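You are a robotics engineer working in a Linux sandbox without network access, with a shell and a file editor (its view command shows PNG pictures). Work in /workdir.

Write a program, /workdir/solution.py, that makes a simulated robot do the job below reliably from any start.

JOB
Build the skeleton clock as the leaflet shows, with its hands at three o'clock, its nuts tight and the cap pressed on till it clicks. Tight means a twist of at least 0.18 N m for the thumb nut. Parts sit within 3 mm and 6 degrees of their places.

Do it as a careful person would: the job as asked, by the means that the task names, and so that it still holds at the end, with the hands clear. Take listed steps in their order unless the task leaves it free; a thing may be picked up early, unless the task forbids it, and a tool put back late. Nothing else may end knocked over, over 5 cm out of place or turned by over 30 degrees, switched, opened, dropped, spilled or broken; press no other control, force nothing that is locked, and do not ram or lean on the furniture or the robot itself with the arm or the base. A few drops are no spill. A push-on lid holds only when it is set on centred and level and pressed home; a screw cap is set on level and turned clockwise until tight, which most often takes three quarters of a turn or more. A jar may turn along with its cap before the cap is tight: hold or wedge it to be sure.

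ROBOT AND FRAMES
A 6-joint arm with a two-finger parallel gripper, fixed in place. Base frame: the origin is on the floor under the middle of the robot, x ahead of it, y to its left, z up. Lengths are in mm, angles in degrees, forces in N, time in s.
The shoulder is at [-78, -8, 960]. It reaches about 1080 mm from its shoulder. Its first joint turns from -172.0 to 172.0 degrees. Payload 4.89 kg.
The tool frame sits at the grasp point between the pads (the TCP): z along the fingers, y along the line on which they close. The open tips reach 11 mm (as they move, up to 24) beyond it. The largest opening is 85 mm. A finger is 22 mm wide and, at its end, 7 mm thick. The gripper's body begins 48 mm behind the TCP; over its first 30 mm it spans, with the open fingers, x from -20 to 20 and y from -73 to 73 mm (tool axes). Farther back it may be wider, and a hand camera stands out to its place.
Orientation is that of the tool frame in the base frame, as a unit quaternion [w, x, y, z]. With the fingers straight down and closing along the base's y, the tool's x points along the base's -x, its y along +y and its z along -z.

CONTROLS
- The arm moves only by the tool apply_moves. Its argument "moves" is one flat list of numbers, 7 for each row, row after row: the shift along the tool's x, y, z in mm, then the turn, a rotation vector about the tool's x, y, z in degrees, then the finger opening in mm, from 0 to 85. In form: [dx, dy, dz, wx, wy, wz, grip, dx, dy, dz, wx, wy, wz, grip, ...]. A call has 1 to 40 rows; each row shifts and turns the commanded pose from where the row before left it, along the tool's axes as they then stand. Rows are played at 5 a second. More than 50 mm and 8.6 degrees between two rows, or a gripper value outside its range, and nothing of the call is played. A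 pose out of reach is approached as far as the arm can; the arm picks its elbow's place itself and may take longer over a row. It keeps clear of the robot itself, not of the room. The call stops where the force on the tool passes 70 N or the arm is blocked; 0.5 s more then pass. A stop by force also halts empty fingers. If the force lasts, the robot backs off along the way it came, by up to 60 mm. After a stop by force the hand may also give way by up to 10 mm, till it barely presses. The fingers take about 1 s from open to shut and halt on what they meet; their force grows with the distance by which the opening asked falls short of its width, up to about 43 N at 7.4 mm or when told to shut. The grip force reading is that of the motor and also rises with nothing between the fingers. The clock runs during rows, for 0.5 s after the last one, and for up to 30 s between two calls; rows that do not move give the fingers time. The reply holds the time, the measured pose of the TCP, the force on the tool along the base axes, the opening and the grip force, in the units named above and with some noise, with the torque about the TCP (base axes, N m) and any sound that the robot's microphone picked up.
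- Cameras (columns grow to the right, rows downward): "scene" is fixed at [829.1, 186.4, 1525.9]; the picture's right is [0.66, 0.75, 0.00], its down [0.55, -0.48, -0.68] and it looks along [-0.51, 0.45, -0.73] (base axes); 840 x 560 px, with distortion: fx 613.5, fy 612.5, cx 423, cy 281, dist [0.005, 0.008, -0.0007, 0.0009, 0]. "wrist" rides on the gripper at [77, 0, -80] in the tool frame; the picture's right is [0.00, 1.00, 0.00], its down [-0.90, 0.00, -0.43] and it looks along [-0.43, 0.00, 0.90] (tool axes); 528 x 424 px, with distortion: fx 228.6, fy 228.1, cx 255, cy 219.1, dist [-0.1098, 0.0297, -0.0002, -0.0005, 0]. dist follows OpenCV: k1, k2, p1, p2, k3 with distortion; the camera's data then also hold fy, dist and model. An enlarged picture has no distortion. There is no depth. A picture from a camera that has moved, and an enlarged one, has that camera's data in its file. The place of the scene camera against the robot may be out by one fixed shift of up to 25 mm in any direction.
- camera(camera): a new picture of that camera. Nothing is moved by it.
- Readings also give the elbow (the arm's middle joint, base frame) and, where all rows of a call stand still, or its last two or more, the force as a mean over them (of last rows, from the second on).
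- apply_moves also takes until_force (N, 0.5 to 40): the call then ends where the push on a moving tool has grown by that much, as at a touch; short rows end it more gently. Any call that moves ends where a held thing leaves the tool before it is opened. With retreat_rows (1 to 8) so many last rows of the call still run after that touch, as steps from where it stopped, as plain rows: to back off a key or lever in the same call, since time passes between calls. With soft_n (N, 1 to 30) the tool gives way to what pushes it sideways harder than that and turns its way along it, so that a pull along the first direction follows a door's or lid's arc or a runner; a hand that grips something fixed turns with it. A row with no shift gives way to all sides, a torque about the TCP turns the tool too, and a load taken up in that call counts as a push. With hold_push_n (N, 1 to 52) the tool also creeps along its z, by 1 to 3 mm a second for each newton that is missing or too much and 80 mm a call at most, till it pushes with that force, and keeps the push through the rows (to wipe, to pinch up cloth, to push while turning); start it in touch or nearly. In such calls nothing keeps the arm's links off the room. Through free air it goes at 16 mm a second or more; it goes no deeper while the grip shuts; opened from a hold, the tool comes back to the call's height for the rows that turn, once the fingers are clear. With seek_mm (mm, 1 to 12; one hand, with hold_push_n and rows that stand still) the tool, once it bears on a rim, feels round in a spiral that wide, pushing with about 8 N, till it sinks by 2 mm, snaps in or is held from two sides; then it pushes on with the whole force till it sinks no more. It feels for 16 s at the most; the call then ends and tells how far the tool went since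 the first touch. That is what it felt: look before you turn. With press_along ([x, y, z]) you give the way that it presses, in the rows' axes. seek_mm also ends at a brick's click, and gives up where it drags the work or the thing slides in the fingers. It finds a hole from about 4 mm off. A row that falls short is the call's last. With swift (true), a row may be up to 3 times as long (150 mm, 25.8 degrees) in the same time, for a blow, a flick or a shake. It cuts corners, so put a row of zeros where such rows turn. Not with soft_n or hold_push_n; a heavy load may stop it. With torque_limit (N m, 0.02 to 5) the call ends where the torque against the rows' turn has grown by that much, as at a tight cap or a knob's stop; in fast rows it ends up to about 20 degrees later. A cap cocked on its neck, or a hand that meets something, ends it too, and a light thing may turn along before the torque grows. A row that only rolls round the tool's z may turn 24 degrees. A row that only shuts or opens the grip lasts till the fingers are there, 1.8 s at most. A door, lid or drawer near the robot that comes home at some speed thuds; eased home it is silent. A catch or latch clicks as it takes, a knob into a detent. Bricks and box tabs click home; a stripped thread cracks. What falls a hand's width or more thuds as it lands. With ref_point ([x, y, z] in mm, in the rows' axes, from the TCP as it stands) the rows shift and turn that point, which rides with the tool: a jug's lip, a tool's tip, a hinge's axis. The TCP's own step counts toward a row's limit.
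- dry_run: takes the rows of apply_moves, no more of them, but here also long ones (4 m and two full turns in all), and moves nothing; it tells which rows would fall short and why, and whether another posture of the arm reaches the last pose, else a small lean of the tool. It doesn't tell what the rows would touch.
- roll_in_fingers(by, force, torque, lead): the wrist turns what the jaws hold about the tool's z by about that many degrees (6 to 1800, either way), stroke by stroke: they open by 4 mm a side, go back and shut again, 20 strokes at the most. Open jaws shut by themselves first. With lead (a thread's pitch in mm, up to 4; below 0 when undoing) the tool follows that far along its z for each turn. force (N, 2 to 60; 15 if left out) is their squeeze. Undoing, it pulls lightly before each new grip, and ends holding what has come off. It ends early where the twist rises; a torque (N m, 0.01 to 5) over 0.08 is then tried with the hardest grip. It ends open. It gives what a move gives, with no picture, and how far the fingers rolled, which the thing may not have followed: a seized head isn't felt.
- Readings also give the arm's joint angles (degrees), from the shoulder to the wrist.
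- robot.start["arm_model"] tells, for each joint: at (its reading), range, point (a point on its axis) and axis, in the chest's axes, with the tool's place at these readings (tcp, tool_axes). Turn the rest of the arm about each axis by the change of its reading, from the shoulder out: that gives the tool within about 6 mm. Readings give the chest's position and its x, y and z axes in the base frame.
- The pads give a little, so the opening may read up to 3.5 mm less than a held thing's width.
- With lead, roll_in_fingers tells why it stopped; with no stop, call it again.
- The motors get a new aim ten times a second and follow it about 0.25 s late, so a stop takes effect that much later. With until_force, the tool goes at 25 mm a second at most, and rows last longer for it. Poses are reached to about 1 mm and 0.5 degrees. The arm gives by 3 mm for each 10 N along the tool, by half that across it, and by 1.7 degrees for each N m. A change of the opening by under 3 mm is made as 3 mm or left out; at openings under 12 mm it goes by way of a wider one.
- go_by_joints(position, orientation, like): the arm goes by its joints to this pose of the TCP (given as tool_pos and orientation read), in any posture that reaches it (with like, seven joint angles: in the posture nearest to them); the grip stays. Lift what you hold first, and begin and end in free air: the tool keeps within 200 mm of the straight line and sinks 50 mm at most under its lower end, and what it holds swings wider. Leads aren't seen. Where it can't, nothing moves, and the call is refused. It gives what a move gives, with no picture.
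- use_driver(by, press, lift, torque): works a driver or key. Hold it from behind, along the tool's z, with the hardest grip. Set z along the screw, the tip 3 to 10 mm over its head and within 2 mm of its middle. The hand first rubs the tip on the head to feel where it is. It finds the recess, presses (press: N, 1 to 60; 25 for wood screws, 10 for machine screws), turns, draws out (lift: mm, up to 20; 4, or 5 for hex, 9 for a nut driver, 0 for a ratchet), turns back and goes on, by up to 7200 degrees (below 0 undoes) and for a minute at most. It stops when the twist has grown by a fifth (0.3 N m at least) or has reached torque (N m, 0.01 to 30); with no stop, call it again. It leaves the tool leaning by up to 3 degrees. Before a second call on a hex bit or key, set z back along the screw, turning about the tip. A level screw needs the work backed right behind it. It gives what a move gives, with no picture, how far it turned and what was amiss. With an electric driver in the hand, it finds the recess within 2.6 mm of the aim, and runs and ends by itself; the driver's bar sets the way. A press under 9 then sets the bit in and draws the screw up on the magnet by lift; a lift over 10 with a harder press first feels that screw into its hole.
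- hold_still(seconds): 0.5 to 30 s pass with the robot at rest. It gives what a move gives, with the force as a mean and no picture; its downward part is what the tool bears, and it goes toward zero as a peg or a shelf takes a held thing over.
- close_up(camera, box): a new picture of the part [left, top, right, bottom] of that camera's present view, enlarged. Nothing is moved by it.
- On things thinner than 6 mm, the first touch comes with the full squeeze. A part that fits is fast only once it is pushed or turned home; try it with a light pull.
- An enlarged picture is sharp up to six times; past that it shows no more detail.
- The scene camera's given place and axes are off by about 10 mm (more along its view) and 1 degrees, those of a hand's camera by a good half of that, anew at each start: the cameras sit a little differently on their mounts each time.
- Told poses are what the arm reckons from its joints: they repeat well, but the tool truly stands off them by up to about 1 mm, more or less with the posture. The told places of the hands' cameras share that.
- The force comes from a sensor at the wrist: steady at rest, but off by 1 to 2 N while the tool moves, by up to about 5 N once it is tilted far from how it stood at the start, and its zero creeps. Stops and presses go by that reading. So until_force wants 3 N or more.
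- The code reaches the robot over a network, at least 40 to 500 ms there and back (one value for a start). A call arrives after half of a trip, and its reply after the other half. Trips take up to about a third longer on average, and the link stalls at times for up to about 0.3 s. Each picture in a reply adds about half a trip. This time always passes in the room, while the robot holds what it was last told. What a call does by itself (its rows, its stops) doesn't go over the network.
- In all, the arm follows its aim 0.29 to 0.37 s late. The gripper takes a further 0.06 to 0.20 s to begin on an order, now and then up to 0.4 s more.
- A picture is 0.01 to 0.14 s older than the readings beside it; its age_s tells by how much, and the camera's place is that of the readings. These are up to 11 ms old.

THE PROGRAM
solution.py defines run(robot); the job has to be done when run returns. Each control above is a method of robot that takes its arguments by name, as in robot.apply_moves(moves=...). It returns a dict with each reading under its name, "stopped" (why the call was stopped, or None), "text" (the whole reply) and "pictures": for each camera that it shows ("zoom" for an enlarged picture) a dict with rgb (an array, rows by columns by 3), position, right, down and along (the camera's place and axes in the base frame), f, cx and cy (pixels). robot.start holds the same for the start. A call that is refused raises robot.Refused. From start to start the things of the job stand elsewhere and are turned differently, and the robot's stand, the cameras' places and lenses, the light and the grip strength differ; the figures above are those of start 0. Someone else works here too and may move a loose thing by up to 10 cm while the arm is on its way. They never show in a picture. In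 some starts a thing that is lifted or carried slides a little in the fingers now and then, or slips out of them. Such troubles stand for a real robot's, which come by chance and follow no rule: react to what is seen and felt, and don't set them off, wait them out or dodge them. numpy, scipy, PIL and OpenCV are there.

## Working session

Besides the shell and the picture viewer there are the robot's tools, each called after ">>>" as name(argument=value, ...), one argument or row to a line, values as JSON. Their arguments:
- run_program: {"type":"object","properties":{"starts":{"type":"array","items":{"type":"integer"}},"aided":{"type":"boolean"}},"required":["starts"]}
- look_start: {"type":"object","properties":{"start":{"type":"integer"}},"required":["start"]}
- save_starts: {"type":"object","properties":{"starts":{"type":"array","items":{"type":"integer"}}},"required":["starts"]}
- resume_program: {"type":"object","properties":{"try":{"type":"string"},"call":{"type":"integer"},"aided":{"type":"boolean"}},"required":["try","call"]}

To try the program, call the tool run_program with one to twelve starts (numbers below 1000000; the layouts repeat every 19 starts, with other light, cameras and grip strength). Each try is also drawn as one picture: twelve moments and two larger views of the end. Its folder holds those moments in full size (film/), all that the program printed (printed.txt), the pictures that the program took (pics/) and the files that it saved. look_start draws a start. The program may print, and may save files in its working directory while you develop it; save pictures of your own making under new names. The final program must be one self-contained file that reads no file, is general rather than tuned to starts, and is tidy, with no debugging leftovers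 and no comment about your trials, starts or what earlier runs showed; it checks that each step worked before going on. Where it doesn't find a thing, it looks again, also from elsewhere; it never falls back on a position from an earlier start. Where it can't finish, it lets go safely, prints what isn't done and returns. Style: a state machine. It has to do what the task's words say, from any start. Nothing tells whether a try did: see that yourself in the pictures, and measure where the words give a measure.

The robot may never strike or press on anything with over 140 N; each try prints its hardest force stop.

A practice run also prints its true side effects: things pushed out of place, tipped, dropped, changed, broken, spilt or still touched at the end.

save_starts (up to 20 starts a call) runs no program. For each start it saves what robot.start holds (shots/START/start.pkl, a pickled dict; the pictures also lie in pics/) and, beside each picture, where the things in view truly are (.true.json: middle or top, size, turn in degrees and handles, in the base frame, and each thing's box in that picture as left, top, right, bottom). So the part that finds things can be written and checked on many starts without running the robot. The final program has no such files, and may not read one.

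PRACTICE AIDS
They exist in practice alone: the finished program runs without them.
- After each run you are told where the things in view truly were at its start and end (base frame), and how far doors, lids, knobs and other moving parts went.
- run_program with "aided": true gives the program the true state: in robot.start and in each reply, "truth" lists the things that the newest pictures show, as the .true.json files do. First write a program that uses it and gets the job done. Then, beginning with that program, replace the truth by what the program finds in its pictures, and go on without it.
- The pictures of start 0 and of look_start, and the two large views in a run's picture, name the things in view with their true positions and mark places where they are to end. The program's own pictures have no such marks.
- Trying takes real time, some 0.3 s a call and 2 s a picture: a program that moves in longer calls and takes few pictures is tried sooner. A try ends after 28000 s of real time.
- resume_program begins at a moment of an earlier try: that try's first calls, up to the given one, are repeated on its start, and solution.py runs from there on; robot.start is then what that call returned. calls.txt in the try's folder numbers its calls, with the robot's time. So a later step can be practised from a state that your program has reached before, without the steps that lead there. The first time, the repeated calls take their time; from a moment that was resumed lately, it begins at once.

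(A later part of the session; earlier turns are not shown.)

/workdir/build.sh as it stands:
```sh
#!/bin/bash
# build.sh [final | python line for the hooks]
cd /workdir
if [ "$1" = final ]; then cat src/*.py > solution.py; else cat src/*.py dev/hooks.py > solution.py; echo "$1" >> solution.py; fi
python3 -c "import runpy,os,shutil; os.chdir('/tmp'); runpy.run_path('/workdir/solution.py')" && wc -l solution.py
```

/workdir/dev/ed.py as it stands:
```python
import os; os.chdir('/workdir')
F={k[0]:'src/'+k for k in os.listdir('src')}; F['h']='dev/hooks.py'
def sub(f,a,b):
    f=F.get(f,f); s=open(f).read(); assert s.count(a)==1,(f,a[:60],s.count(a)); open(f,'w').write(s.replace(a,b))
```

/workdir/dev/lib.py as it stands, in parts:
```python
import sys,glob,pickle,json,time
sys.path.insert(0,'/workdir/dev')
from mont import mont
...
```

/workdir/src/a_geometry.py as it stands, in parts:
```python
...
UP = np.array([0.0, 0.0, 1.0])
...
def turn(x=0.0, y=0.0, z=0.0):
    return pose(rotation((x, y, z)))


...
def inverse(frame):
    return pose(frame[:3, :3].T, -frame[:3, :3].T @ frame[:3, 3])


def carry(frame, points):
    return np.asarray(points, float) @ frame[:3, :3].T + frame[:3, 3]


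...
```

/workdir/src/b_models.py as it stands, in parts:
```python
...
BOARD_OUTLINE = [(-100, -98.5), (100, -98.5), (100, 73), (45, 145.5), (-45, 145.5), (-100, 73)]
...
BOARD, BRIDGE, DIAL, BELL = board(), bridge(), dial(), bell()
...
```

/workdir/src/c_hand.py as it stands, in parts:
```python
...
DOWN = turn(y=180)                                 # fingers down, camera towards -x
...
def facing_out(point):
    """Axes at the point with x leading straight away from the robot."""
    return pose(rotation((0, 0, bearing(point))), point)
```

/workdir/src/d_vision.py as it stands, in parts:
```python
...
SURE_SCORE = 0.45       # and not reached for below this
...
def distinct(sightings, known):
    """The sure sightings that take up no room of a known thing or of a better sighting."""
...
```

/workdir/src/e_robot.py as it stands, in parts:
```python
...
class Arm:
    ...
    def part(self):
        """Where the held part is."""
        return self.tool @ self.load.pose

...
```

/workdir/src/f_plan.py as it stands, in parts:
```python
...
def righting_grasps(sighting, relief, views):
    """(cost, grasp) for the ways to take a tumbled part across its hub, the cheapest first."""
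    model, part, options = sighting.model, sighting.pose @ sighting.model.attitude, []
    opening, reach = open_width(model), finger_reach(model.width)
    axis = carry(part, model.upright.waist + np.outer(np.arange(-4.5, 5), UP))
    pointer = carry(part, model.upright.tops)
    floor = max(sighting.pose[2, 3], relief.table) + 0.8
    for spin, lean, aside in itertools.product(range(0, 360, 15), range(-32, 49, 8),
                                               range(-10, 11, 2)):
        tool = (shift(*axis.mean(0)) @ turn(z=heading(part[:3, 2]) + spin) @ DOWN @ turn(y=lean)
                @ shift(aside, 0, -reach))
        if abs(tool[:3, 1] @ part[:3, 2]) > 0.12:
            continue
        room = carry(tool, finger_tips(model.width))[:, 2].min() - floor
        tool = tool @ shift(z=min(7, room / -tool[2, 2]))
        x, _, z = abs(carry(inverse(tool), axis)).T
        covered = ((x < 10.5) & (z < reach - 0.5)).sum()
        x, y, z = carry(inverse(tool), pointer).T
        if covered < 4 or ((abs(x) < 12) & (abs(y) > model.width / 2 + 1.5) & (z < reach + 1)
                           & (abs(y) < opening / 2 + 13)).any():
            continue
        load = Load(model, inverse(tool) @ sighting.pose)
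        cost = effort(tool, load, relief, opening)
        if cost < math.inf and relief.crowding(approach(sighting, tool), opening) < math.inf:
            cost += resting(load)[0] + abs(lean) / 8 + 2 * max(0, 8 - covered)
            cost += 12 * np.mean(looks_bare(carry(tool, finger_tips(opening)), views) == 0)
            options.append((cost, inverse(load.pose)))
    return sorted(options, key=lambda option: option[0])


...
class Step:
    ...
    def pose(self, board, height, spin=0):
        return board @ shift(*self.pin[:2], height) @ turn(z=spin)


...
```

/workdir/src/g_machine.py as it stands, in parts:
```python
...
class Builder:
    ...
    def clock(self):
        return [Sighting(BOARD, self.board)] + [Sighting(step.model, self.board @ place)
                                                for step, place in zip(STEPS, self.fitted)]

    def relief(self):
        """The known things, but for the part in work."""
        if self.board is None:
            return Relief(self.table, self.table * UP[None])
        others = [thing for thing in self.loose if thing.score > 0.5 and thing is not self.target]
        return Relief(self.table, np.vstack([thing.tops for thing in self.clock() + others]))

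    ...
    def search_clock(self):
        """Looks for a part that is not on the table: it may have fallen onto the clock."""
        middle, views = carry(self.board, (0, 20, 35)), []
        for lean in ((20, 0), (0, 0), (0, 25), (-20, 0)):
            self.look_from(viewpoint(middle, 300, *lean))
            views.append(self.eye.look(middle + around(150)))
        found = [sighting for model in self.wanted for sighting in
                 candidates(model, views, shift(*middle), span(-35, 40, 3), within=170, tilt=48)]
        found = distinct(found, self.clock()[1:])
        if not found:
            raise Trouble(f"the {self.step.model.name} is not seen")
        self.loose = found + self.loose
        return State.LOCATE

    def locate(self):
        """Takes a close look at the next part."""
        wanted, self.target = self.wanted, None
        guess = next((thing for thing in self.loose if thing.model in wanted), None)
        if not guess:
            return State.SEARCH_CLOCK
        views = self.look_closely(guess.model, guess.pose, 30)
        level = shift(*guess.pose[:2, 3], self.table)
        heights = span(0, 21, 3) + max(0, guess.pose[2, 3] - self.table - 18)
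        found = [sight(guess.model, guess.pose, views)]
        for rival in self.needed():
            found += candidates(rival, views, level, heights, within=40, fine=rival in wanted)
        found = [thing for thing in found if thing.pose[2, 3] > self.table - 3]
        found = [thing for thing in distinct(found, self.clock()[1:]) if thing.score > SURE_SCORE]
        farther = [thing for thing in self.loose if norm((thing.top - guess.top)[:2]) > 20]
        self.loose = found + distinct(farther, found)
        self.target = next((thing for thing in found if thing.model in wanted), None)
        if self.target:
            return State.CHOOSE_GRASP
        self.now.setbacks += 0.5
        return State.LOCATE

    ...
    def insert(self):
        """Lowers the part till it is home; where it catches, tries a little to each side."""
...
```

```bash
cd /workdir && cat src/c_hand.py src/e_robot.py; cat dev/hooks.py
```

```text
# --------------------------------------------------------------------------- arm and gripper

SHOULDER = np.array([60.0, 0.0, 960.0])            # on the axis of the first joint
WRIST_BEHIND, WRIST_ASIDE, WRIST_OFFSET, WRIST_RADIUS = 242.1, 134.1, 100.0, 62.0
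MAX_STRETCH, MAX_ROLL = 811.0, 169.0
CAMERA = pose([[0, -0.9036, -0.4284], [1, 0, 0], [0, -0.4284, 0.9036]], (77, 0, -80))
DOWN = turn(y=180)                                 # fingers down, camera towards -x
WIDE_OPEN, SHUT = 85.0, 0.0

PALM = np.vstack([grid((-20, 20), (-40, 40), [-48]), grid((-40, 40), (-42, 42), [-75])])
HOUSINGS = [grid((-42, 42), (-42, 42), (-75, -130)), grid((58, 98), (-20, 20), (-100, -60)),
            grid((-67, -40), (-19, 19), (-100, -58))]


def finger_reach(opening):
    """How far the finger tips stand beyond the TCP."""
    return math.sqrt(57 ** 2 - ((opening - 12) / 2) ** 2) - 32.5


def finger_tips(opening):
    across = np.outer((1, -1), (opening / 2, opening / 2 + 8)).ravel()
    return grid((-11, 0, 11), across, [finger_reach(opening)])


def finger_blocks(opening):
    """Convex blocks (corner points, tool frame) that enclose the fingers and their links."""
    tip, pad = finger_reach(opening), opening / 2
    blocks = [np.vstack([grid((-11, 11), (pad, pad + 7), [tip]),
                         grid((-11, 11), (pad, pad + 7), [tip - 38])]),
              np.vstack([grid((-8, 8), (pad + 7, pad + 12), [tip - 12]),
                         grid((-14, 14), (pad + 4, pad + 20), [tip - 36]),
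                         grid((-14, 14), (pad + 4, pad + 34), [tip - 52])]),
              np.vstack([grid((-20, 20), (pad + 1, pad + 20), [tip - 40]),
                         grid((-20, 20), (pad + 1, pad + 36), [tip - 58]),
                         grid((-20, 20), (20, 73), [-80])])]
    return blocks + [block * [1, -1, 1] for block in blocks]


def skin(block, pitch):
    """Points on and just under the surface of a convex block."""
    points = grid(*(span(low, high, pitch) for low, high in zip(block.min(0), block.max(0))))
    faces = ConvexHull(block).equations
    outside = (points @ faces[:, :3].T + faces[:, 3]).max(1)
    return np.vstack([block, points[(outside < 0.01) & (outside > -0.7 * pitch)]])


@cache
def finger_points(opening):
    return np.vstack([skin(block, 4) for block in finger_blocks(opening)])


BODY_POINTS = np.vstack([skin(block, 7) for block in [PALM, *HOUSINGS]])


def wrist_of(tool):
    """The two ends of the wrist's last link, and where the forearm meets it."""
    axis = tool[:3, 2]
    outer = tool[:3, 3] - WRIST_BEHIND * axis
    x, y, _ = outer - SHOULDER
    swing = math.atan2(y, x) - math.asin(min(1, WRIST_ASIDE / math.hypot(x, y)))
    side = np.array([-math.sin(swing), math.cos(swing), 0])
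    inner = outer - WRIST_OFFSET * unit(np.cross(axis, side))
    return outer, inner, inner - WRIST_ASIDE * side


def posture(tool):
    """How far the arm is stretched, and the roll of its last joint, with the tool there."""
    outer, inner, forearm = wrist_of(tool)
    back, own = inner - outer, tool[:3, 0]
    roll = math.atan2(own @ np.cross(tool[:3, 2], back), own @ back)
    return norm(forearm - SHOULDER), math.degrees(roll)


def bearing(point):
    return heading(point - SHOULDER)


def distance_out(point):
    return norm((point - SHOULDER)[:2])


def strain(tool):
    """How awkward a tool pose is; infinite if the arm cannot take it. It is least with the
    camera on the robot's side, where it stays clear of the leaflet behind the work."""
    stretch, roll = posture(tool)
    overhang = distance_out(wrist_of(tool)[0]) - distance_out(tool[:3, 3])
    if stretch > MAX_STRETCH or abs(roll) > MAX_ROLL or overhang > 150:
        return math.inf
    return (roll / 100) ** 4 + (max(0, stretch - 788) / 12) ** 2 + max(0, overhang - 20) / 25


def facing_out(point):
    """Axes at the point with x leading straight away from the robot."""
    return pose(rotation((0, 0, bearing(point))), point)


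# --------------------------------------------------------------------------- driving the robot


class Trouble(Exception):
    """Something went otherwise than planned, and the step has to be taken up again."""


class Dropped(Trouble):
    pass


@dataclass
class Load:
    """A part in the fingers and its pose in the tool frame."""
    model: Model
    pose: np.ndarray

    def tool_for(self, part_pose):
        return part_pose @ inverse(self.pose)


class Arm:
    """Plays poses as rows and keeps track of the commanded pose and of the readings."""

    def __init__(self, robot):
        self.robot, self.load, self.snapped = robot, None, False
        self.slack = np.zeros(3)                # by which the tool last fell short of its aim
        self.read(robot.start)
        self.aim, self.grip = self.tool, WIDE_OPEN

    def read(self, reply):
        w, x, y, z = reply["orientation"]
        self.tool = pose(Rotation.from_quat([x, y, z, w]).as_matrix(), reply["tool_pos"])
        self.opening = reply["grip_width"]
        self.snapped |= any(sound in str(reply.get("heard")) for sound in ("snap", "click"))
        self.force, self.torque = np.array(reply["contact_force"]), np.array(reply["ft_torque"])

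    @property
    def part(self):
        """Where the held part is."""
        return self.tool @ self.load.pose

    def play(self, poses, grip=None, rest=0, **guards):
        """Moves through the poses, then stands for `rest` rows. Returns why it stopped, if so."""
        self.grip = self.grip if grip is None else grip
        poses = list(poses)
        poses += [poses[-1] if poses else self.aim] * rest
        for first in range(0, len(poses), 40):
            rows, aims = [], [self.aim]
            for target in poses[first:first + 40]:
                way = inverse(aims[-1]) @ target
                row = np.r_[way[:3, 3].round(1), rotation_vector(way).round(2)]
                rows += [*map(float, row), float(self.grip)]
                aims.append(nudged(aims[-1], row))
            reply = self.robot.apply_moves(moves=rows, **guards)
            self.read(reply)
            self.aim = self.stopped_at(aims) if reply["stopped"] else aims[-1]
            if angle_of(inverse(self.aim) @ self.tool) > 5:         # a joint has reached its end
                self.aim = self.tool
            if self.load and self.opening < self.load.model.width - 5:
                name, self.load = self.load.model.name, None
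                raise Dropped(f"the {name} slipped out of the fingers")
            if reply["stopped"]:
                return reply["stopped"]
        return None

    def stopped_at(self, aims):
        """The commanded pose after a stop: on the rows' line, as far along as the tool got."""
        line = [step for a, b in zip(aims, aims[1:]) for step in [a, *between(a, b, 0.3, 0.5)]]
        gaps = [norm((step - self.tool)[:3] * [60, 60, 60, 1]) for step in line]
        return line[int(np.argmin(gaps))] if min(gaps) < 4 else self.tool

    def go(self, goal, stride=45.0, **options):
        return self.play(between(self.aim, goal, stride), **options)

    def travel(self, poses, grip=None):
        """Moves through free air, where nothing should stop it."""
        if angle_of(inverse(self.aim) @ self.tool) > 0.5:       # a stop has left the aim in doubt
            self.aim = self.tool
        for _ in range(3):
            legs = zip([self.aim, *poses[:-1]], poses)
            stop = self.play([step for a, b in legs for step in between(a, b)], grip, rest=1)
            if not stop and norm((self.tool - self.aim)[:3, 3]) < 3:
                return
            self.aim, poses = self.tool, poses[-1:]
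            if stop:
                break
        raise Trouble(f"the arm did not get where it was sent ({stop or 'it fell short'})")

    def settle(self, goal):
        """Goes gently to a pose near by and works off the play of the joints."""
        for _ in range(3):
            miss = inverse(self.tool) @ goal
            if norm(miss[:2, 3]) < 0.35 and abs(miss[2, 3]) < 0.8 and angle_of(miss) < 0.4:
                break
            if self.go(self.aim @ miss, stride=5, until_force=6):
                raise Trouble("the hand met something")
        self.slack = (self.aim - self.tool)[:3, 3]

    def lower(self, depth, force=8):
        """Goes gently down by `depth`. Returns whether it met something on the way."""
        before = self.force[2]
        stop = self.go(raised(self.aim, -depth), stride=2, until_force=force)
        return bool(stop) or self.force[2] > before + 2.5

    def ease(self):
        """Takes back the push, so that the tool does not spring down when the fingers open."""
        self.go(raised(self.aim, max(0, self.tool[2, 3] + self.slack[2] - self.aim[2, 3])))

    def set_grip(self, opening):
        self.play([], opening, rest=1)

    def let_go(self, opening):
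        self.load = None
        self.set_grip(opening)

    def twist_about(self, point):
        """The torque on the tool about the vertical through the point, in N m."""
        lever = (self.tool[:3, 3] - point) / 1000
        return float((self.torque + np.cross(lever, self.force))[2])

    def steady_twist_about(self, point, readings=4):
        twists = []
        for _ in range(readings):
            self.play([], rest=1)
            twists.append(self.twist_about(point))
        return np.mean(twists)


@dataclass
class Shot:
    """A picture of the wrist camera, with the pose and state of the tool that took it."""
    picture: dict
    tool: np.ndarray
    blocks: list                    # what stands in the way, in the tool frame


class Eye:
    """The wrist camera, with its place on the gripper and its colour cast as calibrated."""

    def __init__(self, robot, arm):
        self.robot, self.arm = robot, arm
        self.lens = robot.start["pictures"]["wrist"]
        self.size = np.array(self.lens["rgb"].shape[1::-1])
        self.told = arm.tool[:3, :3].T @ self.axes(self.lens)
        self.mount, self.gain, self.grey = pose(self.told, CAMERA[:3, 3]), np.ones(3), 128

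    @staticmethod
    def axes(picture):
        axes = np.stack([picture["right"], picture["down"], picture["along"]], axis=1)
        return Rotation.from_matrix(axes).as_matrix()

    def box_round(self, points):
        """The part of the full picture that holds the points, in the picture's proportions."""
        local = carry(inverse(self.arm.tool @ self.mount), points).reshape(-1, 3)
        flat = np.clip(local[:, :2] / np.maximum(local[:, 2:], 20), -1.4, 1.4)
        squared, (k1, k2) = (flat ** 2).sum(1, keepdims=True), self.lens["dist"][:2]
        pixels = self.lens["f"] * flat * (1 + k1 * squared + k2 * squared ** 2)
        pixels = np.clip(pixels + [self.lens["cx"], self.lens["cy"]], 0, self.size)
        size = self.size * np.clip((np.ptp(pixels, axis=0) / self.size).max(), 1 / 6, 1)
        corner = np.clip((pixels.min(0) + pixels.max(0) - size) / 2, 0, self.size - size)
        return [*corner, *(corner + size)]

    def shoot(self, box, past_load=True):
        reply = self.robot.close_up(camera="wrist", box=[round(float(side)) for side in box])
        picture, arm = reply["pictures"]["zoom"], self.arm
        blocks = [PALM, *finger_blocks(arm.opening)]
        if arm.load and past_load:
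            blocks.append(carry(arm.load.pose, arm.load.model.body * [1.05, 1.05, 1]))
        return Shot(picture, pose(self.axes(picture) @ self.told.T, arm.tool[:3, 3]), blocks)

    def view_of(self, shot):
        picture = shot.picture
        view = View((picture["rgb"] * self.gain).astype(np.float32), picture["f"],
                    np.array([picture["cx"], picture["cy"]]), shot.tool @ self.mount,
                    np.ones(picture["rgb"].shape[:2], np.float32), self.grey)
        for block in shot.blocks:
            corners = np.clip(view.project(carry(shot.tool, block)), -3e4, 3e4)
            cv2.fillConvexPoly(view.clear, cv2.convexHull(corners.astype(np.int32)), 0)
        return view

    def look(self, points, past_load=True):
        return self.view_of(self.shoot(self.box_round(points), past_load))

    def look_at(self, model, frame, margin, past_load=True):
        ring = around(margin, count=8)
        return self.look(carry(frame, model.body[::7])[:, None] + ring, past_load)

    def balance(self, shots, points):
        """Sets the colour gains so that the table, which most of the points lie on, is grey."""
        self.gain = np.ones(3)
        colours = np.vstack([self.view_of(shot).colours(points) for shot in shots]) + 1
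        casts = np.log(colours / colours[:, 1:2])
        cast = np.median(casts, axis=0)
        for count in (len(casts) // 2, len(casts) // 3):
            cast = np.median(casts[np.argsort(abs(casts - cast).max(1))[:count]], axis=0)
        self.gain, self.grey = np.exp(-cast), np.median(colours[:, 1])


def viewpoint(point, distance, aside=0, back=0):
    """A tool pose from which the camera sees the point ahead of the fingers. It looks from
    `aside` degrees to one side, and from as much farther back as the arm's reach demands."""
    for lean in range(back, 60, 5):
        tool = (facing_out(point) @ turn(y=-lean) @ turn(x=aside) @ DOWN
                @ turn(y=-10) @ shift(z=-distance) @ turn(y=10) @ shift(*-CAMERA[:3, 3]))
        if posture(raised(tool, 20))[0] < MAX_STRETCH - 13:
            return tool
    raise Trouble("no place to look from is within reach")


def fit_board(guess, seen, calibrate=False):
    """The level board pose that best explains its screws; `seen` holds (view, screw, pixel).

    With `calibrate` its height and a correction to the camera's mount are fitted too.
    Returns the pose, the correction and how far off each screw then is."""
    def unpack(values):
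        x, y, spin, z, *correction = np.r_[values, np.zeros(10 - len(values))]
        return guess @ shift(x, y, z) @ turn(z=spin), nudged(np.eye(4), correction)

    def misses(values):
        frame, correction = unpack(values)
        out = []
        for view, screw, pixel in seen:
            local = carry(inverse(view.camera @ correction) @ frame, screw)
            out.append(local[:2] - (pixel - view.centre) / view.focal * local[2])
        return np.concatenate([*out, values * reluctance])

    reluctance = np.array([0.02, 0.02, 0.15] + calibrate * [0.01, 0.03, 0.03, 0.03, 0.3, 0.3, 0.3])
    fit = least_squares(misses, np.zeros(len(reluctance)), loss="soft_l1", f_scale=0.3)
    return *unpack(fit.x), np.linalg.norm(fit.fun[:2 * len(seen)].reshape(-1, 2), axis=1)


# ======== dev hooks (never in the final file)
import resource, sys, pickle, time, traceback, builtins
np.set_printoptions(suppress=True, linewidth=200, precision=2)
LOG = []; NOTES = open('notes.txt', 'w'); CUR = {'state': '', 't': 0, 'truth': None}
def note(*a):
    builtins.print(f"{CUR['t']:7.1f} {CUR['state'][:8]:8}", *a, file=NOTES, flush=True)
def print(*a):
    note('>>', *a)
    if not str(a[0]).startswith('done'): builtins.print(f"{CUR['t']:.0f}", *[str(x)[:110] for x in a], flush=True)
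def txt(T): return f"{T[:3,3].round(2)} tilt {tilt_of(T):.1f} yaw {heading(T[:3,0]):.1f}"
def nm(m): return m.name + (' [%.0f]' % tilt_of(m.attitude) if m.upright else '')
KNOWN = {'stopped','text','time_s','tool_pos','orientation','contact_force','ft_torque','grip_width','gripper_force','joint angles','elbow',"joints allow a turn about the tool's z of",'chest position','chest axes','truth','pictures','arm_model','mean force'}
_read = Arm.read
def read(self, reply):
    _read(self, reply); CUR['t'] = reply['time_s']; CUR['text'] = reply['text']
    extra = {k: v for k, v in reply.items() if k not in KNOWN and not k.startswith('stopped in')}
    if reply['stopped'] or extra or CUR['state'] in VERBOSE:
        b = CUR.get('b'); part = ''
        if self.load and b and b.board is not None and len(b.fitted) < len(STEPS):
            part = 'part ' + txt(inverse(b.step.pose(b.board, 0)) @ self.part)
        note('   z %.1f' % (self.tool[2,3] - (b.table if b else 740)), 'F', self.force, 'Tz', self.torque[2], 'w', self.opening, part, str(reply['stopped'] or '')[:70], extra or '')
Arm.read = read
VERBOSE = {'insert', 'start_thread', 'run_down', 'tighten', 'press', 'grasp'}
_view = Eye.view_of
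def view_of(self, shot):
    v = _view(self, shot)
    if not hasattr(shot, 'n'):
        shot.n = len(LOG); LOG.append(dict(state=CUR['state'], t=CUR['t'], step=len(CUR['b'].fitted), jpg=cv2.imencode('.png', shot.picture['rgb'])[1], f=v.focal, c=v.centre, tool=shot.tool, blocks=shot.blocks, mount=self.mount, gain=self.gain, grey=self.grey))
    v.n = shot.n; LOG[shot.n].update(mount=self.mount, gain=self.gain, grey=self.grey)
    return v
Eye.view_of = view_of
def wrap_state(name):
    f = getattr(Builder, name)
    def g(self):
        CUR['state'] = name; CUR['b'] = self; t0 = time.time(); note('--', self.step.name if len(self.fitted) < len(STEPS) else '', 'pic', len(LOG))
        out = f(self)
        if name == 'calibrate': note('mount', self.eye.mount[:3,3], rotation_vector(inverse(CAMERA) @ self.eye.mount), 'board', txt(self.board), 'gain', self.eye.gain)
        if name in ('survey', 'search_clock'):
            for s in self.loose: note('  ', nm(s.model), txt(s.pose), '%.2f' % s.score)
        if name == 'choose_grasp' and self.target: note('  ', nm(self.target.model), txt(self.target.pose), '%.2f' % self.target.score, 'lean %.0f' % tilt_of(self.hold @ DOWN), 'posture', np.round(posture(self.target.pose @ self.hold)), 'spot', None if self.spot is None else txt(self.spot))
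        if name == 'grasp': note('  load', txt(self.arm.part))
        return out
    setattr(Builder, name, g)
for _s in State:
    if _s is not State.DONE: wrap_state(_s.name.lower())
_op = Builder.on_pin
def on_pin(self):
    f = _op(self); note('  on pin', f and txt(inverse(self.step.pose(self.board, 0)) @ f.pose) + ' %.2f' % f.score); return f
Builder.on_pin = on_pin
_tr = Arm.travel
def travel(self, poses, grip=None):
    try: _tr(self, poses, grip)
    except Trouble: note('  travel fail: wanted', txt(poses[-1]), 'is', txt(self.tool), 'posture', [tuple(np.round(posture(p))) for p in poses][::3], CUR['text'][-300:].replace('\n', ' ')); raise
Arm.travel = travel
_fb = fit_board
def fit_board(guess, seen, calibrate=False):
    out = _fb(guess, seen, calibrate); d = inverse(guess) @ out[0]
    note('  board n', len(seen), 'moved', d[:3,3], '%.2f' % heading(d[:3,0]), 'miss %.2f max %.2f' % (np.median(out[2]) if seen else 0, max(out[2], default=0))); return out
_fh = fit_in_hand
def fit_in_hand(load, tool, view):
    out = _fh(load, tool, view); LOG[view.n].update(model=load.model.name, before=load.pose, after=out and out.pose)
    note('  in hand pic', view.n, out and ('d %s rot %s score %.2f' % ((out.pose - load.pose)[:3,3], rotation_vector(out.pose @ inverse(load.pose)), rate(load.model, tool @ out.pose, [view])))); return out
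def run(robot):
    t0 = time.time()
    try:
        if ONLY: STEPS[:] = [STEPS[i] for i in ONLY]
        b = Builder(robot); b.run()
        builtins.print('end %.0f s, real %.0f s, cpu %.0f, %d MB, steps %d' % (CUR['t'], time.time() - t0, time.process_time(), resource.getrusage(0).ru_maxrss / 1024, len(b.fitted)), flush=True)
    except Exception:
        builtins.print(traceback.format_exc()[-900:], flush=True)
    pickle.dump(LOG, open('views.pkl', 'wb'))
ONLY = None; DROP = None; PACE = (); FROM = 0; DROPPED = set()
_tr2 = Arm.travel
def travel(self, poses, grip=None):
    b = CUR.get('b')
    if DROP and CUR['state'] == 'align' and self.load and len(b.fitted) not in DROPPED:
        DROPPED.add(len(b.fitted)); rng = np.random.default_rng(int(abs(b.board[0, 3]) * 100) + len(b.fitted))
        if rng.random() < DROP and len(b.fitted) >= FROM:
            starts = [self.aim, *poses[:-1]]
            steps = [step for a, c in zip(starts, poses) for step in between(a, c, *PACE)]
            k = int(rng.integers(max(1, len(steps) // 5), len(steps) + 1)); m = self.load.model
            rows, aim = [], self.aim; steps = (steps + [steps[-1]] * 4)[:k + 4]
            if len(steps) > 40: self.play(steps[:-40]); k -= len(steps) - 40; steps = steps[-40:]; aim = self.aim
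            for i, t in enumerate(steps):
                way = inverse(aim) @ t; row = np.r_[way[:3, 3].round(1), rotation_vector(way).round(2)]
                rows += [*map(float, row), float(SHUT if i < k - 1 else m.width + 8)]; aim = nudged(aim, row)
            at = inverse(b.board) @ steps[k] @ self.load.pose; self.load = None
            self.read(self.robot.apply_moves(moves=rows)); self.aim = self.tool; self.grip = m.width + 8
            where = carry(b.board, at[:3, 3] * [1, 1, 0]) + 30 * UP; CUR['state'] = 'dropped'
            b.look_from(viewpoint(where, 260, 0)); b.eye.look(where + around(110)); LOG[-1]['drop'] = (m.name, at[:3, 3])
            CUR['state'] = 'align'
            raise Dropped(f'test drop of the {m.name} at {at[:3, 3].round()}')
    _tr2(self, poses, grip)
Arm.travel = travel

_th = threaded
def threaded(model, views, seat, rise):
    f = _th(model, views, seat, rise)
    if CUR['state'] == 'inspect': note('  final', model.name, txt(inverse(seat) @ f.pose), '%.2f' % f.score)
    return f
FORCE_DRAG = False; DRAGGED = set(); TUMBLE = 0; TUMBLED_STEPS = set()
_cg = Builder.choose_grasp
def choose_grasp(self):
    if TUMBLE: print(nm(self.target.model), '%.2f tilt %.0f' % (self.target.score, tilt_of(self.target.pose)))
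    if FORCE_DRAG and len(self.fitted) not in DRAGGED:
        DRAGGED.add(len(self.fitted)); note('  forced drag from', txt(self.target.pose)); return State.DRAG
    return _cg(self)
Builder.choose_grasp = choose_grasp
_al = Builder.align
def align(self):
    arm = self.arm; n = len(self.fitted); m = arm.load.model
    k = sum(s[0] == n for s in TUMBLED_STEPS)
    if TUMBLE and k: print('upright in hand after', self.now.setbacks); self.now.setbacks = 0
    if TUMBLE and k == TUMBLE:
        self.set_aside(); self.loose.pop(0); self.fitted.append(self.step.pose(np.eye(4), self.step.seat)); self.now = Progress()
        return State.LOCATE if len(self.fitted) < len(STEPS) else State.INSPECT
    if TUMBLE and m in TUMBLED:
        TUMBLED_STEPS.add((n, k)); rng = np.random.default_rng(int(abs(self.board[0, 3]) * 100) + 10 * n + k)
        spot = free_spot(arm.load, carry(self.board, (0, -150, 0)), self.relief(), self.overview)
        tool = facing_out(spot[:3, 3] + (rng.uniform(60, 100)) * UP) @ turn(y=-rng.uniform(45, 75)) @ DOWN
        self.move(tool); arm.travel([tool]); arm.load = None
        w = rng.choice([-1, 1]) * rng.uniform(0, 20); arm.play([tool @ shift(y=w * k) @ turn(y=4 * k) for k in range(1, 4)], m.width + 12)
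        CUR['state'] = 'dropped'; self.look_from(viewpoint(spot[:3, 3], 260, 0)); self.eye.look(spot[:3, 3] + around(80)); LOG[-1]['drop'] = (m.name, spot[:3, 3])
        self.loose.insert(0, Sighting(m, pose(position=spot[:3, 3]))); return State.LOCATE
    return _al(self)
Builder.align = align
```

```bash
cd /workdir && cat src/d_vision.py; cat dev/w10.py
```

```text
# --------------------------------------------------------------------------- seeing

SEARCH_SCALE = 1.25     # pixels a millimetre at which parts are searched for and rated
EDGE_FLOOR = 4.0        # gradients much weaker than this count as grain
BATCH = 400             # poses that are rated at a time
LEAST_SCORE = 0.35      # a part is not believed in below this agreement,
SURE_SCORE = 0.45       # and not reached for below this
# A fit goes through stages: the picture's scale, the edges used and their reach in pixels.
COARSE_STAGES = [(SEARCH_SCALE, COARSE, 3), (SEARCH_SCALE, COARSE, 2), (SEARCH_SCALE, COARSE, 2)]
FINE_STAGES = [(2.5, FINE, 3), (2.5, FINE, 2), (5, FINE, 2), (10, FINE, 2), (10, FINE, 2)]


class View:
    """An undistorted picture and the true pose of the camera that took it."""

    def __init__(self, rgb, focal, centre, camera, clear, grey=128):
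        self.rgb, self.focal, self.centre, self.camera = rgb, focal, centre, camera
        self.clear = clear                      # where the gripper is not in the way
        self.grey = grey                        # the brightness of the bare table
        self.reductions = {}

    def project(self, points):
        local = carry(inverse(self.camera), points)
        return self.focal * local[..., :2] / np.maximum(local[..., 2:], 1) + self.centre

    def rays(self, pixels):
        flat = (np.asarray(pixels, float) - self.centre) / self.focal
        return unit(np.concatenate([flat, np.ones_like(flat[..., :1])], -1) @ self.camera[:3, :3].T)

    def on_plane(self, pixels, point, normal=UP):
        rays, eye = self.rays(pixels), self.camera[:3, 3]
        return eye + rays * ((point - eye) @ normal / (rays @ normal))[..., None]

    def scale_at(self, point):
        return self.focal / max(carry(inverse(self.camera), point)[2], 30)

    def reduced(self, point, scale=SEARCH_SCALE):
        """This view at no more than about `scale` pixels a millimetre near the point."""
        level = round(3 * math.log2(self.scale_at(point) / scale))
        if level <= 0:
            return self
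        if level not in self.reductions:
            k = 2 ** (-level / 3)
            rgb, clear = (cv2.resize(image, None, fx=k, fy=k, interpolation=cv2.INTER_AREA)
                          for image in (self.rgb, self.clear))
            self.reductions[level] = View(rgb, self.focal * k, (self.centre + 0.5) * k - 0.5,
                                          self.camera, clear, self.grey)
        return self.reductions[level]

    def shows(self, points):
        return sample(self.clear, self.project(points)) > 0.9

    def colours(self, points):
        return sample(self.rgb, self.project(points))[self.shows(points)]

    @cached_property
    def tensor(self):
        """Gradient structure: its strength and the two parts of its doubled angle."""
        image = cv2.GaussianBlur(16 * np.sqrt(self.rgb), (0, 0), 0.7)
        gx = cv2.Scharr(image, cv2.CV_32F, 1, 0, scale=1 / 32)
        gy = cv2.Scharr(image, cv2.CV_32F, 0, 1, scale=1 / 32)
        return np.dstack([(gx * gx + gy * gy).sum(2), (gx * gx - gy * gy).sum(2),
                          2 * (gx * gy).sum(2)])

    @cached_property
    def directions(self):
        """Doubled edge angles, near unit length on any clear edge, and the `clear` mask."""
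        strength = self.tensor[..., :1]
        floor = EDGE_FLOOR ** 2 + 0.25 * cv2.dilate(strength, np.ones((5, 5)))[..., None]
        return np.dstack([self.tensor[..., 1:] / (strength + floor) * 1.25, self.clear])


def sample(image, pixels):
    """Bilinear values of the image at pixels (..., 2); zero outside."""
    pixels = np.asarray(pixels, np.float32)
    flat = pixels.reshape(-1, 2)
    padded = np.zeros((len(flat) // 1024 + 1, 1024, 2), np.float32)
    padded.reshape(-1, 2)[:len(flat)] = flat
    values = cv2.remap(image, padded, None, cv2.INTER_LINEAR)
    return values.reshape(-1, *image.shape[2:])[:len(flat)].reshape(
        *pixels.shape[:-1], *image.shape[2:])


def trace(model, edges, poses, view):
    """Pixels, unit normals and visibility of a model's edge samples for a stack of poses."""
    local = (inverse(view.camera) @ poses).astype(np.float32)
    rows = np.ascontiguousarray(edges.T, np.float32)
    axes, origin = local[:, :3, :3], local[:, :3, 3:]
    x, y, depth = np.moveaxis(axes @ rows[POINT] + origin, 1, 0)
    tx, ty, tz = np.moveaxis(axes @ rows[TANGENT], 1, 0)
    depth = np.maximum(depth, 1)
    x, y = x / depth, y / depth
    nx, ny = ty - y * tz, x * tz - tx
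    smooth = ~rows[TANGENT].any(0)
    nx[:, smooth], ny[:, smooth] = np.moveaxis(axes[:, :2] @ rows[NORMAL, smooth], 1, 0)
    size = np.sqrt(nx * nx + ny * ny) + 1e-6
    sx, sy, sz = np.moveaxis(-axes.transpose(0, 2, 1) @ origin - rows[POINT], 1, 0)
    (px, py, pz), (fx, fy, fz), (least, most) = rows[POINT], rows[NORMAL], rows[SHOWS]
    facing = (sx * fx + sy * fy + sz * fz) / np.sqrt(sx * sx + sy * sy + sz * sz)
    visible = (facing > least) & (facing < most)
    radius, top = model.hub
    if radius:
        way = np.clip(-(px * sx + py * sy) / (sx * sx + sy * sy + 1e-3), 0,
                      np.maximum(top - pz, 0) / np.maximum(sz, 1))
        visible &= (way <= 0) | ((px + way * sx) ** 2 + (py + way * sy) ** 2 > (radius + 0.3) ** 2)
    pixels = [float(view.focal) * a + float(c) for a, c in zip((x, y), view.centre)]
    return np.stack(pixels, -1), np.stack([nx / size, ny / size], -1), visible


def agreement(model, edges, poses, view):
    """For each pose, how well the picture's edges follow the model's: 0 by chance, 1 at best.

    Samples out of view are left out, but a pose needs a fair share of them in view."""
    poses = poses.reshape(-1, 4, 4)
    if len(poses) > BATCH:
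        return np.concatenate([agreement(model, edges, poses[first:first + BATCH], view)
                               for first in range(0, len(poses), BATCH)])
    pixels, normals, visible = trace(model, edges, poses, view)
    seen = sample(view.directions, pixels)
    nx, ny = normals[..., 0], normals[..., 1]
    match = seen[..., 0] * (nx * nx - ny * ny) + seen[..., 1] * 2 * nx * ny
    used = visible & (seen[..., 2] > 0.9)
    weight = np.maximum(0.75 * used.sum(1) + 0.25 * visible.sum(1), 0.5 * visible.sum(1) + 1)
    return (match * used).sum(1) / weight


def nearest_edges(view, pixels, normals, reach):
    """The strongest edge within `reach` pixels along each normal, and whether it is a fit one."""
    steps = np.arange(-reach - 1, reach + 2.0)
    seen = sample(view.tensor, pixels[:, None] + steps[:, None] * normals[:, None])
    nx, ny = normals[:, :1], normals[:, 1:]
    across = (seen[..., 0] + seen[..., 1] * (nx * nx - ny * ny) + seen[..., 2] * 2 * nx * ny) / 2
    size = np.sqrt(np.maximum(across, 0))
    left, middle, right = size[:, :-2], size[:, 1:-1], size[:, 2:]
    fit = ((middle >= left) & (middle >= right) & (middle > 0.6 * EDGE_FLOOR)
           & (across[:, 1:-1] > 0.7 * seen[:, 1:-1, 0]))
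    best = (fit * np.sqrt(middle) * np.exp(-(steps[1:-1] / reach) ** 2)).argmax(1)
    pick = np.arange(len(pixels)), best
    bend = np.minimum(left[pick] - 2 * middle[pick] + right[pick], -1e-3)
    offset = steps[1:-1][best] + np.clip(0.5 * (left[pick] - right[pick]) / bend, -0.5, 0.5)
    return pixels + offset[:, None] * normals, fit[pick] & (sample(view.clear, pixels) > 0.9)


def refine(model, start, views, slack, stages=COARSE_STAGES + FINE_STAGES):
    """Fits a pose to the edges in the views. `slack` is how far the pose is expected to be off
    along and about its own axes (six figures, mm and degrees, about the top of the bore)."""
    origin, step = start @ shift(*model.top), np.zeros(6)

    def placed(change):
        return nudged(origin, change) @ shift(*-model.top)

    for scale, flags, reach in stages:
        edges, pairs = model.edges_with(flags), []
        for view in views:
            view = view.reduced(origin[:3, 3], scale)
            pixels, normals, visible = (a[0] for a in trace(model, edges, placed(step)[None], view))
            found, fit = nearest_edges(view, pixels, normals, reach)
            fit &= visible
            pairs.append((view, edges[fit, POINT], found[fit], normals[fit]))

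        def misses(change):
            frame = placed(change)
            return np.concatenate([((view.project(carry(frame, points)) - found) * normals).sum(1)
                                   for view, points, found, normals in pairs])

        now = misses(step)
        slopes = np.stack([(misses(step + 0.01 * e) - now) / 0.01 for e in np.eye(6)], 1)
        stiffness, change = np.diag(1 / np.square(slack)), np.zeros(6)
        for softness in (reach, reach / 2, reach / 3, reach / 4):
            weights = 1 / (1 + ((now + slopes @ change) / softness) ** 2)
            change = -np.linalg.solve(slopes.T @ (weights[:, None] * slopes) + stiffness,
                                      slopes.T @ (weights * now) + stiffness @ step)
        step = step + change
    return placed(step)


def rate(model, frame, views):
    """Mean agreement of a pose with the views."""
    edges, point = model.edges_with(COARSE), carry(frame, model.top)
    return float(np.mean([agreement(model, edges, frame[None], view.reduced(point))[0]
                          for view in views]))


def spot_response(image, scale, inner, outer):
    """How much brighter a disc is than the ring round it (radii in mm)."""
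    half = math.ceil(outer * scale)
    distance = np.hypot(*np.mgrid[-half:half + 1, -half:half + 1]) / scale
    core, ring = distance <= inner, (distance > (inner + outer) / 2) & (distance <= outer)
    return cv2.filter2D(image, -1, (core / core.sum() - ring / ring.sum()).astype(np.float32))


def spots(view, kind, scale):
    """Pixels that may be the middle of a round thing of this kind, the clearest first."""
    light = np.log(view.rgb + 12)
    grey, yellow = light.mean(2), light[..., 1] - light[..., 2]
    image, inner, outer, least = {"bore": (-grey, 2.4, 6, 0.12), "hub": (-grey, 6.5, 13, 0.12),
                                  "brass": (yellow, 6, 14, 0.12), "nut": (yellow, 11, 22, 0.12),
                                  "rim": (-grey, 25, 29, 0.05), "screw": (grey, 2.6, 6.5, 0.2)}[kind]
    response = spot_response(image, scale, inner, outer) * (view.clear > 0.9)
    window = np.ones((2 * math.ceil(1.5 * inner * scale) + 1,) * 2)
    rows, columns = np.nonzero((response >= cv2.dilate(response, window)) & (response > least))
    order = np.argsort(-response[rows, columns])
    return np.stack([columns, rows], 1)[order].astype(float)


def colour_fits(model, frame, views):
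    """Whether the part's face has its colour. Pictures are balanced so that the table is grey."""
    seen = np.vstack([view.colours(carry(frame, model.face)) for view in views])
    if len(seen) < 3:
        return False
    unclipped = seen[seen.max(1) < 235]
    glare = len(unclipped) < 0.25 * len(seen)
    red, green, blue = np.median(seen if glare else unclipped, axis=0) + 4
    yellowness = (green - blue) / max(red - blue, 1)
    return {"copper": red > 1.3 * blue and (yellowness < 0.56 or glare),
            "brass": (blue < 0.6 * green and yellowness > 0.5) or (glare and blue < red),
            "steel": red < 1.2 * green and blue > 0.72 * green,
            "white": red < 1.2 * green and blue > 0.7 * green and green > 110,
            "blued": blue > 1.03 * red,
            "black": red < 1.25 * green and green < 140}[model.colour]


def leanings(limit, pitch):
    """Turns that tip the z axis by up to `limit` in all directions, and their angles."""
    vectors = np.vstack([around(a, count=max(1, round(6.3 * a / pitch)))
                         for a in np.arange(0, limit + 1, pitch)])
    return np.array([turn(*v) for v in vectors]), np.linalg.norm(vectors, axis=1)


def showing(model, frame, views, steepest=62):
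    """Those of the views that show a good part of the model, and not edge on."""
    points = carry(frame, model.edges[::4, POINT])
    return [view for view in views if view.shows(points).mean() > 0.5
            and angle_between(view.camera[:3, 3] - frame[:3, 3], frame[:3, 2]) < steepest]


def best(items, count):
    return sorted(items, key=lambda item: -item[0])[:count]


def hypotheses(model, view, views, level, heights, max_tilt, within=np.inf, keep=3):
    """The likeliest poses of a part that grow from spots in `view`, as judged by all `views`.

    The part's foot is taken to lie at one of `heights` along the z of pose `level`, to lean by
    up to `max_tilt` from it and to be no farther than `within` from its origin."""
    origin, normal = level[:3, 3], level[:3, 2]
    middle = view.on_plane(np.array(view.rgb.shape[1::-1]) / 2, origin, normal)
    focus = middle if within > 150 else carry(level, model.top)
    view = view.reduced(focus)
    edges, rounds = model.edges_with(COARSE), model.edges_with(COARSE | ROUND)
    few, rounds = edges[::len(edges) // 90 + 1], rounds[::len(rounds) // 70 + 1]
    leans, angles = leanings(max_tilt, 8)
    centred = all(norm(anchor[:2]) == 0 for _, anchor in model.anchors)
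    spins = np.array([turn(z=a) for a in
                      span(0, model.symmetry if centred else 360, 90 / model.radius)[:-1]])
    some = slice(len(heights) // 4, None, max(1, len(heights) // 2))

    seated = []
    for kind, anchor in model.anchors:
        pixels = spots(view, kind, view.scale_at(focus))
        places = np.stack([view.on_plane(pixels, carry(level, (0, 0, anchor[2] + h)), normal)
                           for h in heights], 1)
        near = np.linalg.norm(places - origin, axis=2).min(1) < within + norm(anchor)
        for choices in places[near][:50]:
            seats = np.array([pose(level[:3, :3], place) for place in choices])
            score, likely, back = 0, seats[some], inverse(shift(*anchor))
            if centred:
                leaned = (likely[:, None] @ leans).reshape(-1, 4, 4)
                scores = agreement(model, rounds, leaned @ back, view)
                score, likely = scores.max(), np.vstack([likely, leaned[np.argsort(-scores)[:6]]])
            seated.append((score, likely, seats, back))

    spun = []
    for _, likely, seats, back in best(seated, 16 if centred else len(seated)):
        scores = agreement(model, few, likely[:, None] @ spins @ back, view)
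        seat, spin = divmod(scores.argmax(), len(spins))
        guess = likely[seat] @ spins[spin] @ back
        if colour_fits(model, guess, [view]):
            spun.append((scores.max(), guess, seats[:, None] @ leans @ spins[spin] @ back))

    found = []
    for _, guess, poses in best(spun, keep + 1):
        judges = [v.reduced(guess[:3, 3]) for v in showing(model, guess, views)] or [view]
        scores = np.mean([agreement(model, few, poses, v) for v in judges], 0)
        scores -= 0.002 * np.tile(angles, len(heights))
        found.append((scores.max(), poses.reshape(-1, 4, 4)[scores.argmax()]))
    return [frame for _, frame in best(found, keep)]


@dataclass(eq=False)
class Sighting:
    model: Model
    pose: np.ndarray
    score: float = 1.0

    @property
    def top(self):
        return carry(self.pose, self.model.top)

    @property
    def tops(self):
        return carry(self.pose, self.model.tops)

    def excludes(self, other):
        """Whether the other thing's middle lies in or under this one, or their hubs collide."""
        offsets, apart = self.tops - carry(other.pose, other.model.top / 2), self.top - other.top
        covered = (np.linalg.norm(offsets[:, :2], axis=1) < 4) & (offsets[:, 2] > -2.5)
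        hubs = (self.model.width + other.model.width) / 2 - 4 if abs(apart[2]) < 20 else 12
        return covered.any() or norm(apart[:2]) < hubs


def sight(model, start, views, slack=(3, 3, 4, 5, 5, 5), fine=True):
    """Fits a part from a first guess; the score is 0 if its colour is wrong."""
    views = showing(model, start, views)
    if not views:
        return Sighting(model, start, 0.0)
    frame = refine(model, start, views, slack, COARSE_STAGES + fine * FINE_STAGES)
    if model is DIAL:
        marks = [np.vstack([view.colours(carry(frame, around(1.5) + DIAL_MARK * [1, side, 1]))
                            for view in views]) for side in (1, -1)]
        redness = [(m[:, 0] - m[:, 1]).mean() if len(m) else 40 for m in marks]
        frame = frame if redness[0] >= redness[1] else frame @ turn(z=180)
    return Sighting(model, frame, rate(model, frame, views) * colour_fits(model, frame, views))


def candidates(model, views, level, heights, within=np.inf, fine=False, tilt=0):
    """Sightings of one kind of part in a set of views, the best first."""
    tilt = max(tilt, model.max_tilt)
    found = [sight(model, guess, views, fine=fine) for view in views
             for guess in hypotheses(model, view, views, level, heights, tilt, within)]
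    return sorted(found, key=lambda sighting: -sighting.score)


def threaded(model, views, seat, rise):
    """The best sighting of a part on a pin, at any turn and up to `rise` above its seat."""
    poses = np.array([seat @ shift(z=height) @ turn(z=spin) for height in span(0, rise, 1.5)
                      for spin in span(0, model.symmetry, 60 / model.radius)])
    edges = model.edges_with(COARSE)
    scores = sum(agreement(model, edges[::len(edges) // 120 + 1], poses, view.reduced(seat[:3, 3]))
                 for view in views)
    return sight(model, poses[scores.argmax()], views, (1, 1, 1, 0.3, 0.3, 3))


def distinct(sightings, known):
    """The sure sightings that take up no room of a known thing or of a better sighting."""
    kept = []
    for sighting in sorted(sightings, key=lambda sighting: -sighting.score):
        if sighting.score > LEAST_SCORE and not any(other.excludes(sighting)
                                                    for other in known + kept):
            kept.append(sighting)
    return kept


def screw_pixel(view, point, reach):
    """Where a screw head within `reach` of the point shows in the view, or None."""
    pitch, rim = 0.2, 23
    axis = np.arange(-rim - round(reach / pitch), rim + round(reach / pitch) + 1) * pitch
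    if not view.shows(point + around(reach + 4, count=8)).all():
        return None
    patch = sample(view.rgb.min(2), view.project(point + grid(axis, axis, [0])))
    distance = np.hypot(*np.mgrid[-rim:rim + 1, -rim:rim + 1]) * pitch
    head = (distance > 1.5) & (distance < 2.7)
    dark = (distance < 1.1) | ((distance > 3.4) & (distance < 4.4))
    kernel = (head / head.sum() - dark / dark.sum()).astype(np.float32)
    response = cv2.filter2D(patch.reshape(len(axis), -1), -1, kernel)[rim:-rim, rim:-rim]
    peak = np.array(np.unravel_index(response.argmax(), response.shape))
    if response.max() < 20 or peak.min() == 0 or peak.max() == len(response) - 1:
        return None
    lines = response[peak[0] - 1:peak[0] + 2, peak[1]], response[peak[0], peak[1] - 1:peak[1] + 2]
    finer = [0.5 * (a - c) / min(a - 2 * b + c, -1e-6) for a, b, c in lines]
    return view.project(point + [*(axis[peak + rim] + np.array(finer) * pitch), 0])


def screws_seen(view, frame, reach):
    """(screw, pixel) for each screw that shows near where the board's pose puts it."""
    found = [(screw, screw_pixel(view, carry(frame, screw), reach)) for screw in SCREWS]
    return [(screw, pixel) for screw, pixel in found if pixel is not None]


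def looks_bare(points, views):
    """For each point, the share of the views showing it in which it has the table's grey."""
    shown, bare = np.zeros(len(points)), np.zeros(len(points))
    for view in views:
        view = view.reduced(points.mean(0), 0.7)
        light, shows = np.log(sample(view.rgb, view.project(points)) + 8), view.shows(points)
        shown += shows
        brightness = np.exp(light[:, 1]) / (view.grey + 8)
        bare += shows & (np.ptp(light, axis=1) < 0.13) & (brightness > 0.55) & (brightness < 1.35)
    return bare / np.maximum(shown, 1)


def stands_free(sighting, views):
    """Whether there is bare table beside it, as there is not beside a figure in the leaflet."""
    ring = sighting.pose[:3, 3] + around(sighting.model.radius + 18)
    return looks_bare(ring, showing(sighting.model, sighting.pose, views) or views).mean() > 0.15
from u6 import *
def nm(m): return m.name + (' [%.0f]' % tilt_of(m.attitude) if m.upright else '')
UB=TUMBLED[BELL][0]; ims=[]
run='026_start64'; L=load_views(run); B=board_of(notes(run))
for first in (118,140):
    views=[V(L[i]) for i in range(first,first+13)]; t=time.time()
    c=candidates(UB,views,shift(z=B[2,3]),span(0,21,3)); print([('%.2f'%s.score,txt(s.pose)) for s in c[:5]],time.time()-t)
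vs=[V(L[i]) for i in (131,132)]
for m in (BELL,UB):
    c=candidates(m,vs,shift(52,690,B[2,3]),span(0,21,3),40,fine=True); print(nm(m),[('%.2f'%s.score,txt(s.pose)) for s in c[:2]])
ims+=[overlay(v,[(c[0].model,c[0].pose)]) for v in vs]; s=c[0]
rel=Relief(B[2,3],Sighting(BOARD,B).tops); t=time.time(); o=righting_grasps(s,rel,vs); g,spot=staging(s,o,rel,[v.reduced(B[:3,3],0.7) for v in views]); load=Load(UB,inverse(g))
print(len(o),time.time()-t,'lean',tilt_of(s.pose@g@DOWN),tilt_of(load.tool_for(spot)@DOWN),'left',tilt_of(spot@UB.attitude),'waist in tool',carry(load.pose,UB.waist),finger_reach(56),'cam z',(s.pose@g)[2,0],load.tool_for(spot)[2,0])
for run,pics,at in (('024_start7',(47,48),(328,813)),('024_start7',(36,37),(-139,731)),('024_start1',(50,51),(374,559))):
    L=load_views(run); vs=[V(L[i]) for i in pics]
    for m in (BELL,UB):
        c=candidates(m,vs,shift(*at,740),span(0,21,3),40,fine=True); print(run,nm(m),[('%.2f'%s.score,txt(s.pose)) for s in c[:1]])
    if pics[0]==47: ims+=[overlay(v,[(s.model,s.pose) for s in c[:1]]) for v in vs]
mont(ims,4,scale=0.7)
```

```bash
cd /workdir && cat > /tmp/e1.py <<'EOF'
import sys; sys.path.insert(0,'/workdir/dev')
from ed import *
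sub('g', '''    def relief(self):
        """The known things, but for the part in work."""''', '''    def possible(self, sightings):
        """The distinct sightings that are not sunk into the table, the board or a fitted part."""
        def afloat(thing):
            x, y, z = carry(inverse(self.board), thing.pose[:3, 3])
            over_board = cv2.pointPolygonTest(np.float32(BOARD_OUTLINE), (x, y), True) > 10
            return z > 16 * over_board - 3

        return distinct(filter(afloat, sightings), self.clock()[1:])

    def relief(self):
        """The known things, but for the part in work."""''')
sub('g', '''        found = distinct(found, self.clock()[1:])
        if not found:''', '''        found = self.possible(found)
        if not found:''')
sub('g', '''        found = [thing for thing in found if thing.pose[2, 3] > self.table - 3]
        found = [thing for thing in distinct(found, self.clock()[1:]) if thing.score > SURE_SCORE]
''', '''        found = [thing for thing in self.possible(found) if thing.score > SURE_SCORE]
''')
sub('f', '''        covered = ((x < 10.5) & (z < reach - 0.5)).sum()
''', '''        covered = ((x < (7 if model.upright is BELL else 10.5)) & (z < reach - 0.5)).sum()
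''')
sub('h', '''        tool = facing_out(spot[:3, 3] + (rng.uniform(60, 100)) * UP) @ turn(y=-rng.uniform(45, 75)) @ DOWN
''', '''        tool = facing_out(spot[:3, 3] + (rng.uniform(60, 100)) * UP) @ turn(y=-rng.uniform(45, 75)) @ DOWN
        if m is BELL: tool = facing_out(spot[:3, 3] + 100 * UP) @ turn(y=-88) @ DOWN
''')
EOF
python3 /tmp/e1.py && ./build.sh "ONLY=[7]; TUMBLE=2; VERBOSE.add('set_aside')" && cd dev && python3 w10.py | head -6
```

```text
2221 solution.py
[('0.68', '[ 53.13 686.68 740.61] tilt 0.8 yaw 0.0'), ('0.68', '[ 53.14 686.7  740.56] tilt 0.8 yaw 0.0'), ('0.68', '[ 53.13 686.7  740.55] tilt 0.8 yaw 0.0'), ('0.32', '[ 284.11 1127.34  743.68] tilt 22.6 yaw 2.9'), ('0.29', '[263.   948.99 739.16] tilt 11.5 yaw 0.3')] 1.4257445335388184
[('0.69', '[ 53.01 686.79 740.08] tilt 0.6 yaw 0.0'), ('0.69', '[ 53.01 686.79 740.06] tilt 0.5 yaw 0.0'), ('0.69', '[ 53.01 686.79 740.06] tilt 0.6 yaw 0.0'), ('0.69', '[ 53.   686.79 740.07] tilt 0.6 yaw 0.0'), ('0.35', '[547.36 990.95 740.49] tilt 26.3 yaw 0.6')] 1.5446867942810059
bell [('0.44', '[ 56.3  689.21 741.08] tilt 16.1 yaw -0.7'), ('0.44', '[ 48.52 687.81 745.28] tilt 14.3 yaw -0.2')]
bell [180] [('0.73', '[ 52.8  686.83 740.1 ] tilt 0.4 yaw -0.0'), ('0.73', '[ 52.8  686.84 740.1 ] tilt 0.4 yaw -0.0')]
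1594 8.300081014633179 lean 32.000000000000014 47.999999999999986 left 100.27564141280742 waist in tool [ 4.    0.   13.08] 20.083267300539625 cam z -0.529919264233205 0.7431448254773944
024_start7 bell [('0.69', '[327.46 813.57 740.03] tilt 1.4 yaw -1.8')]
```

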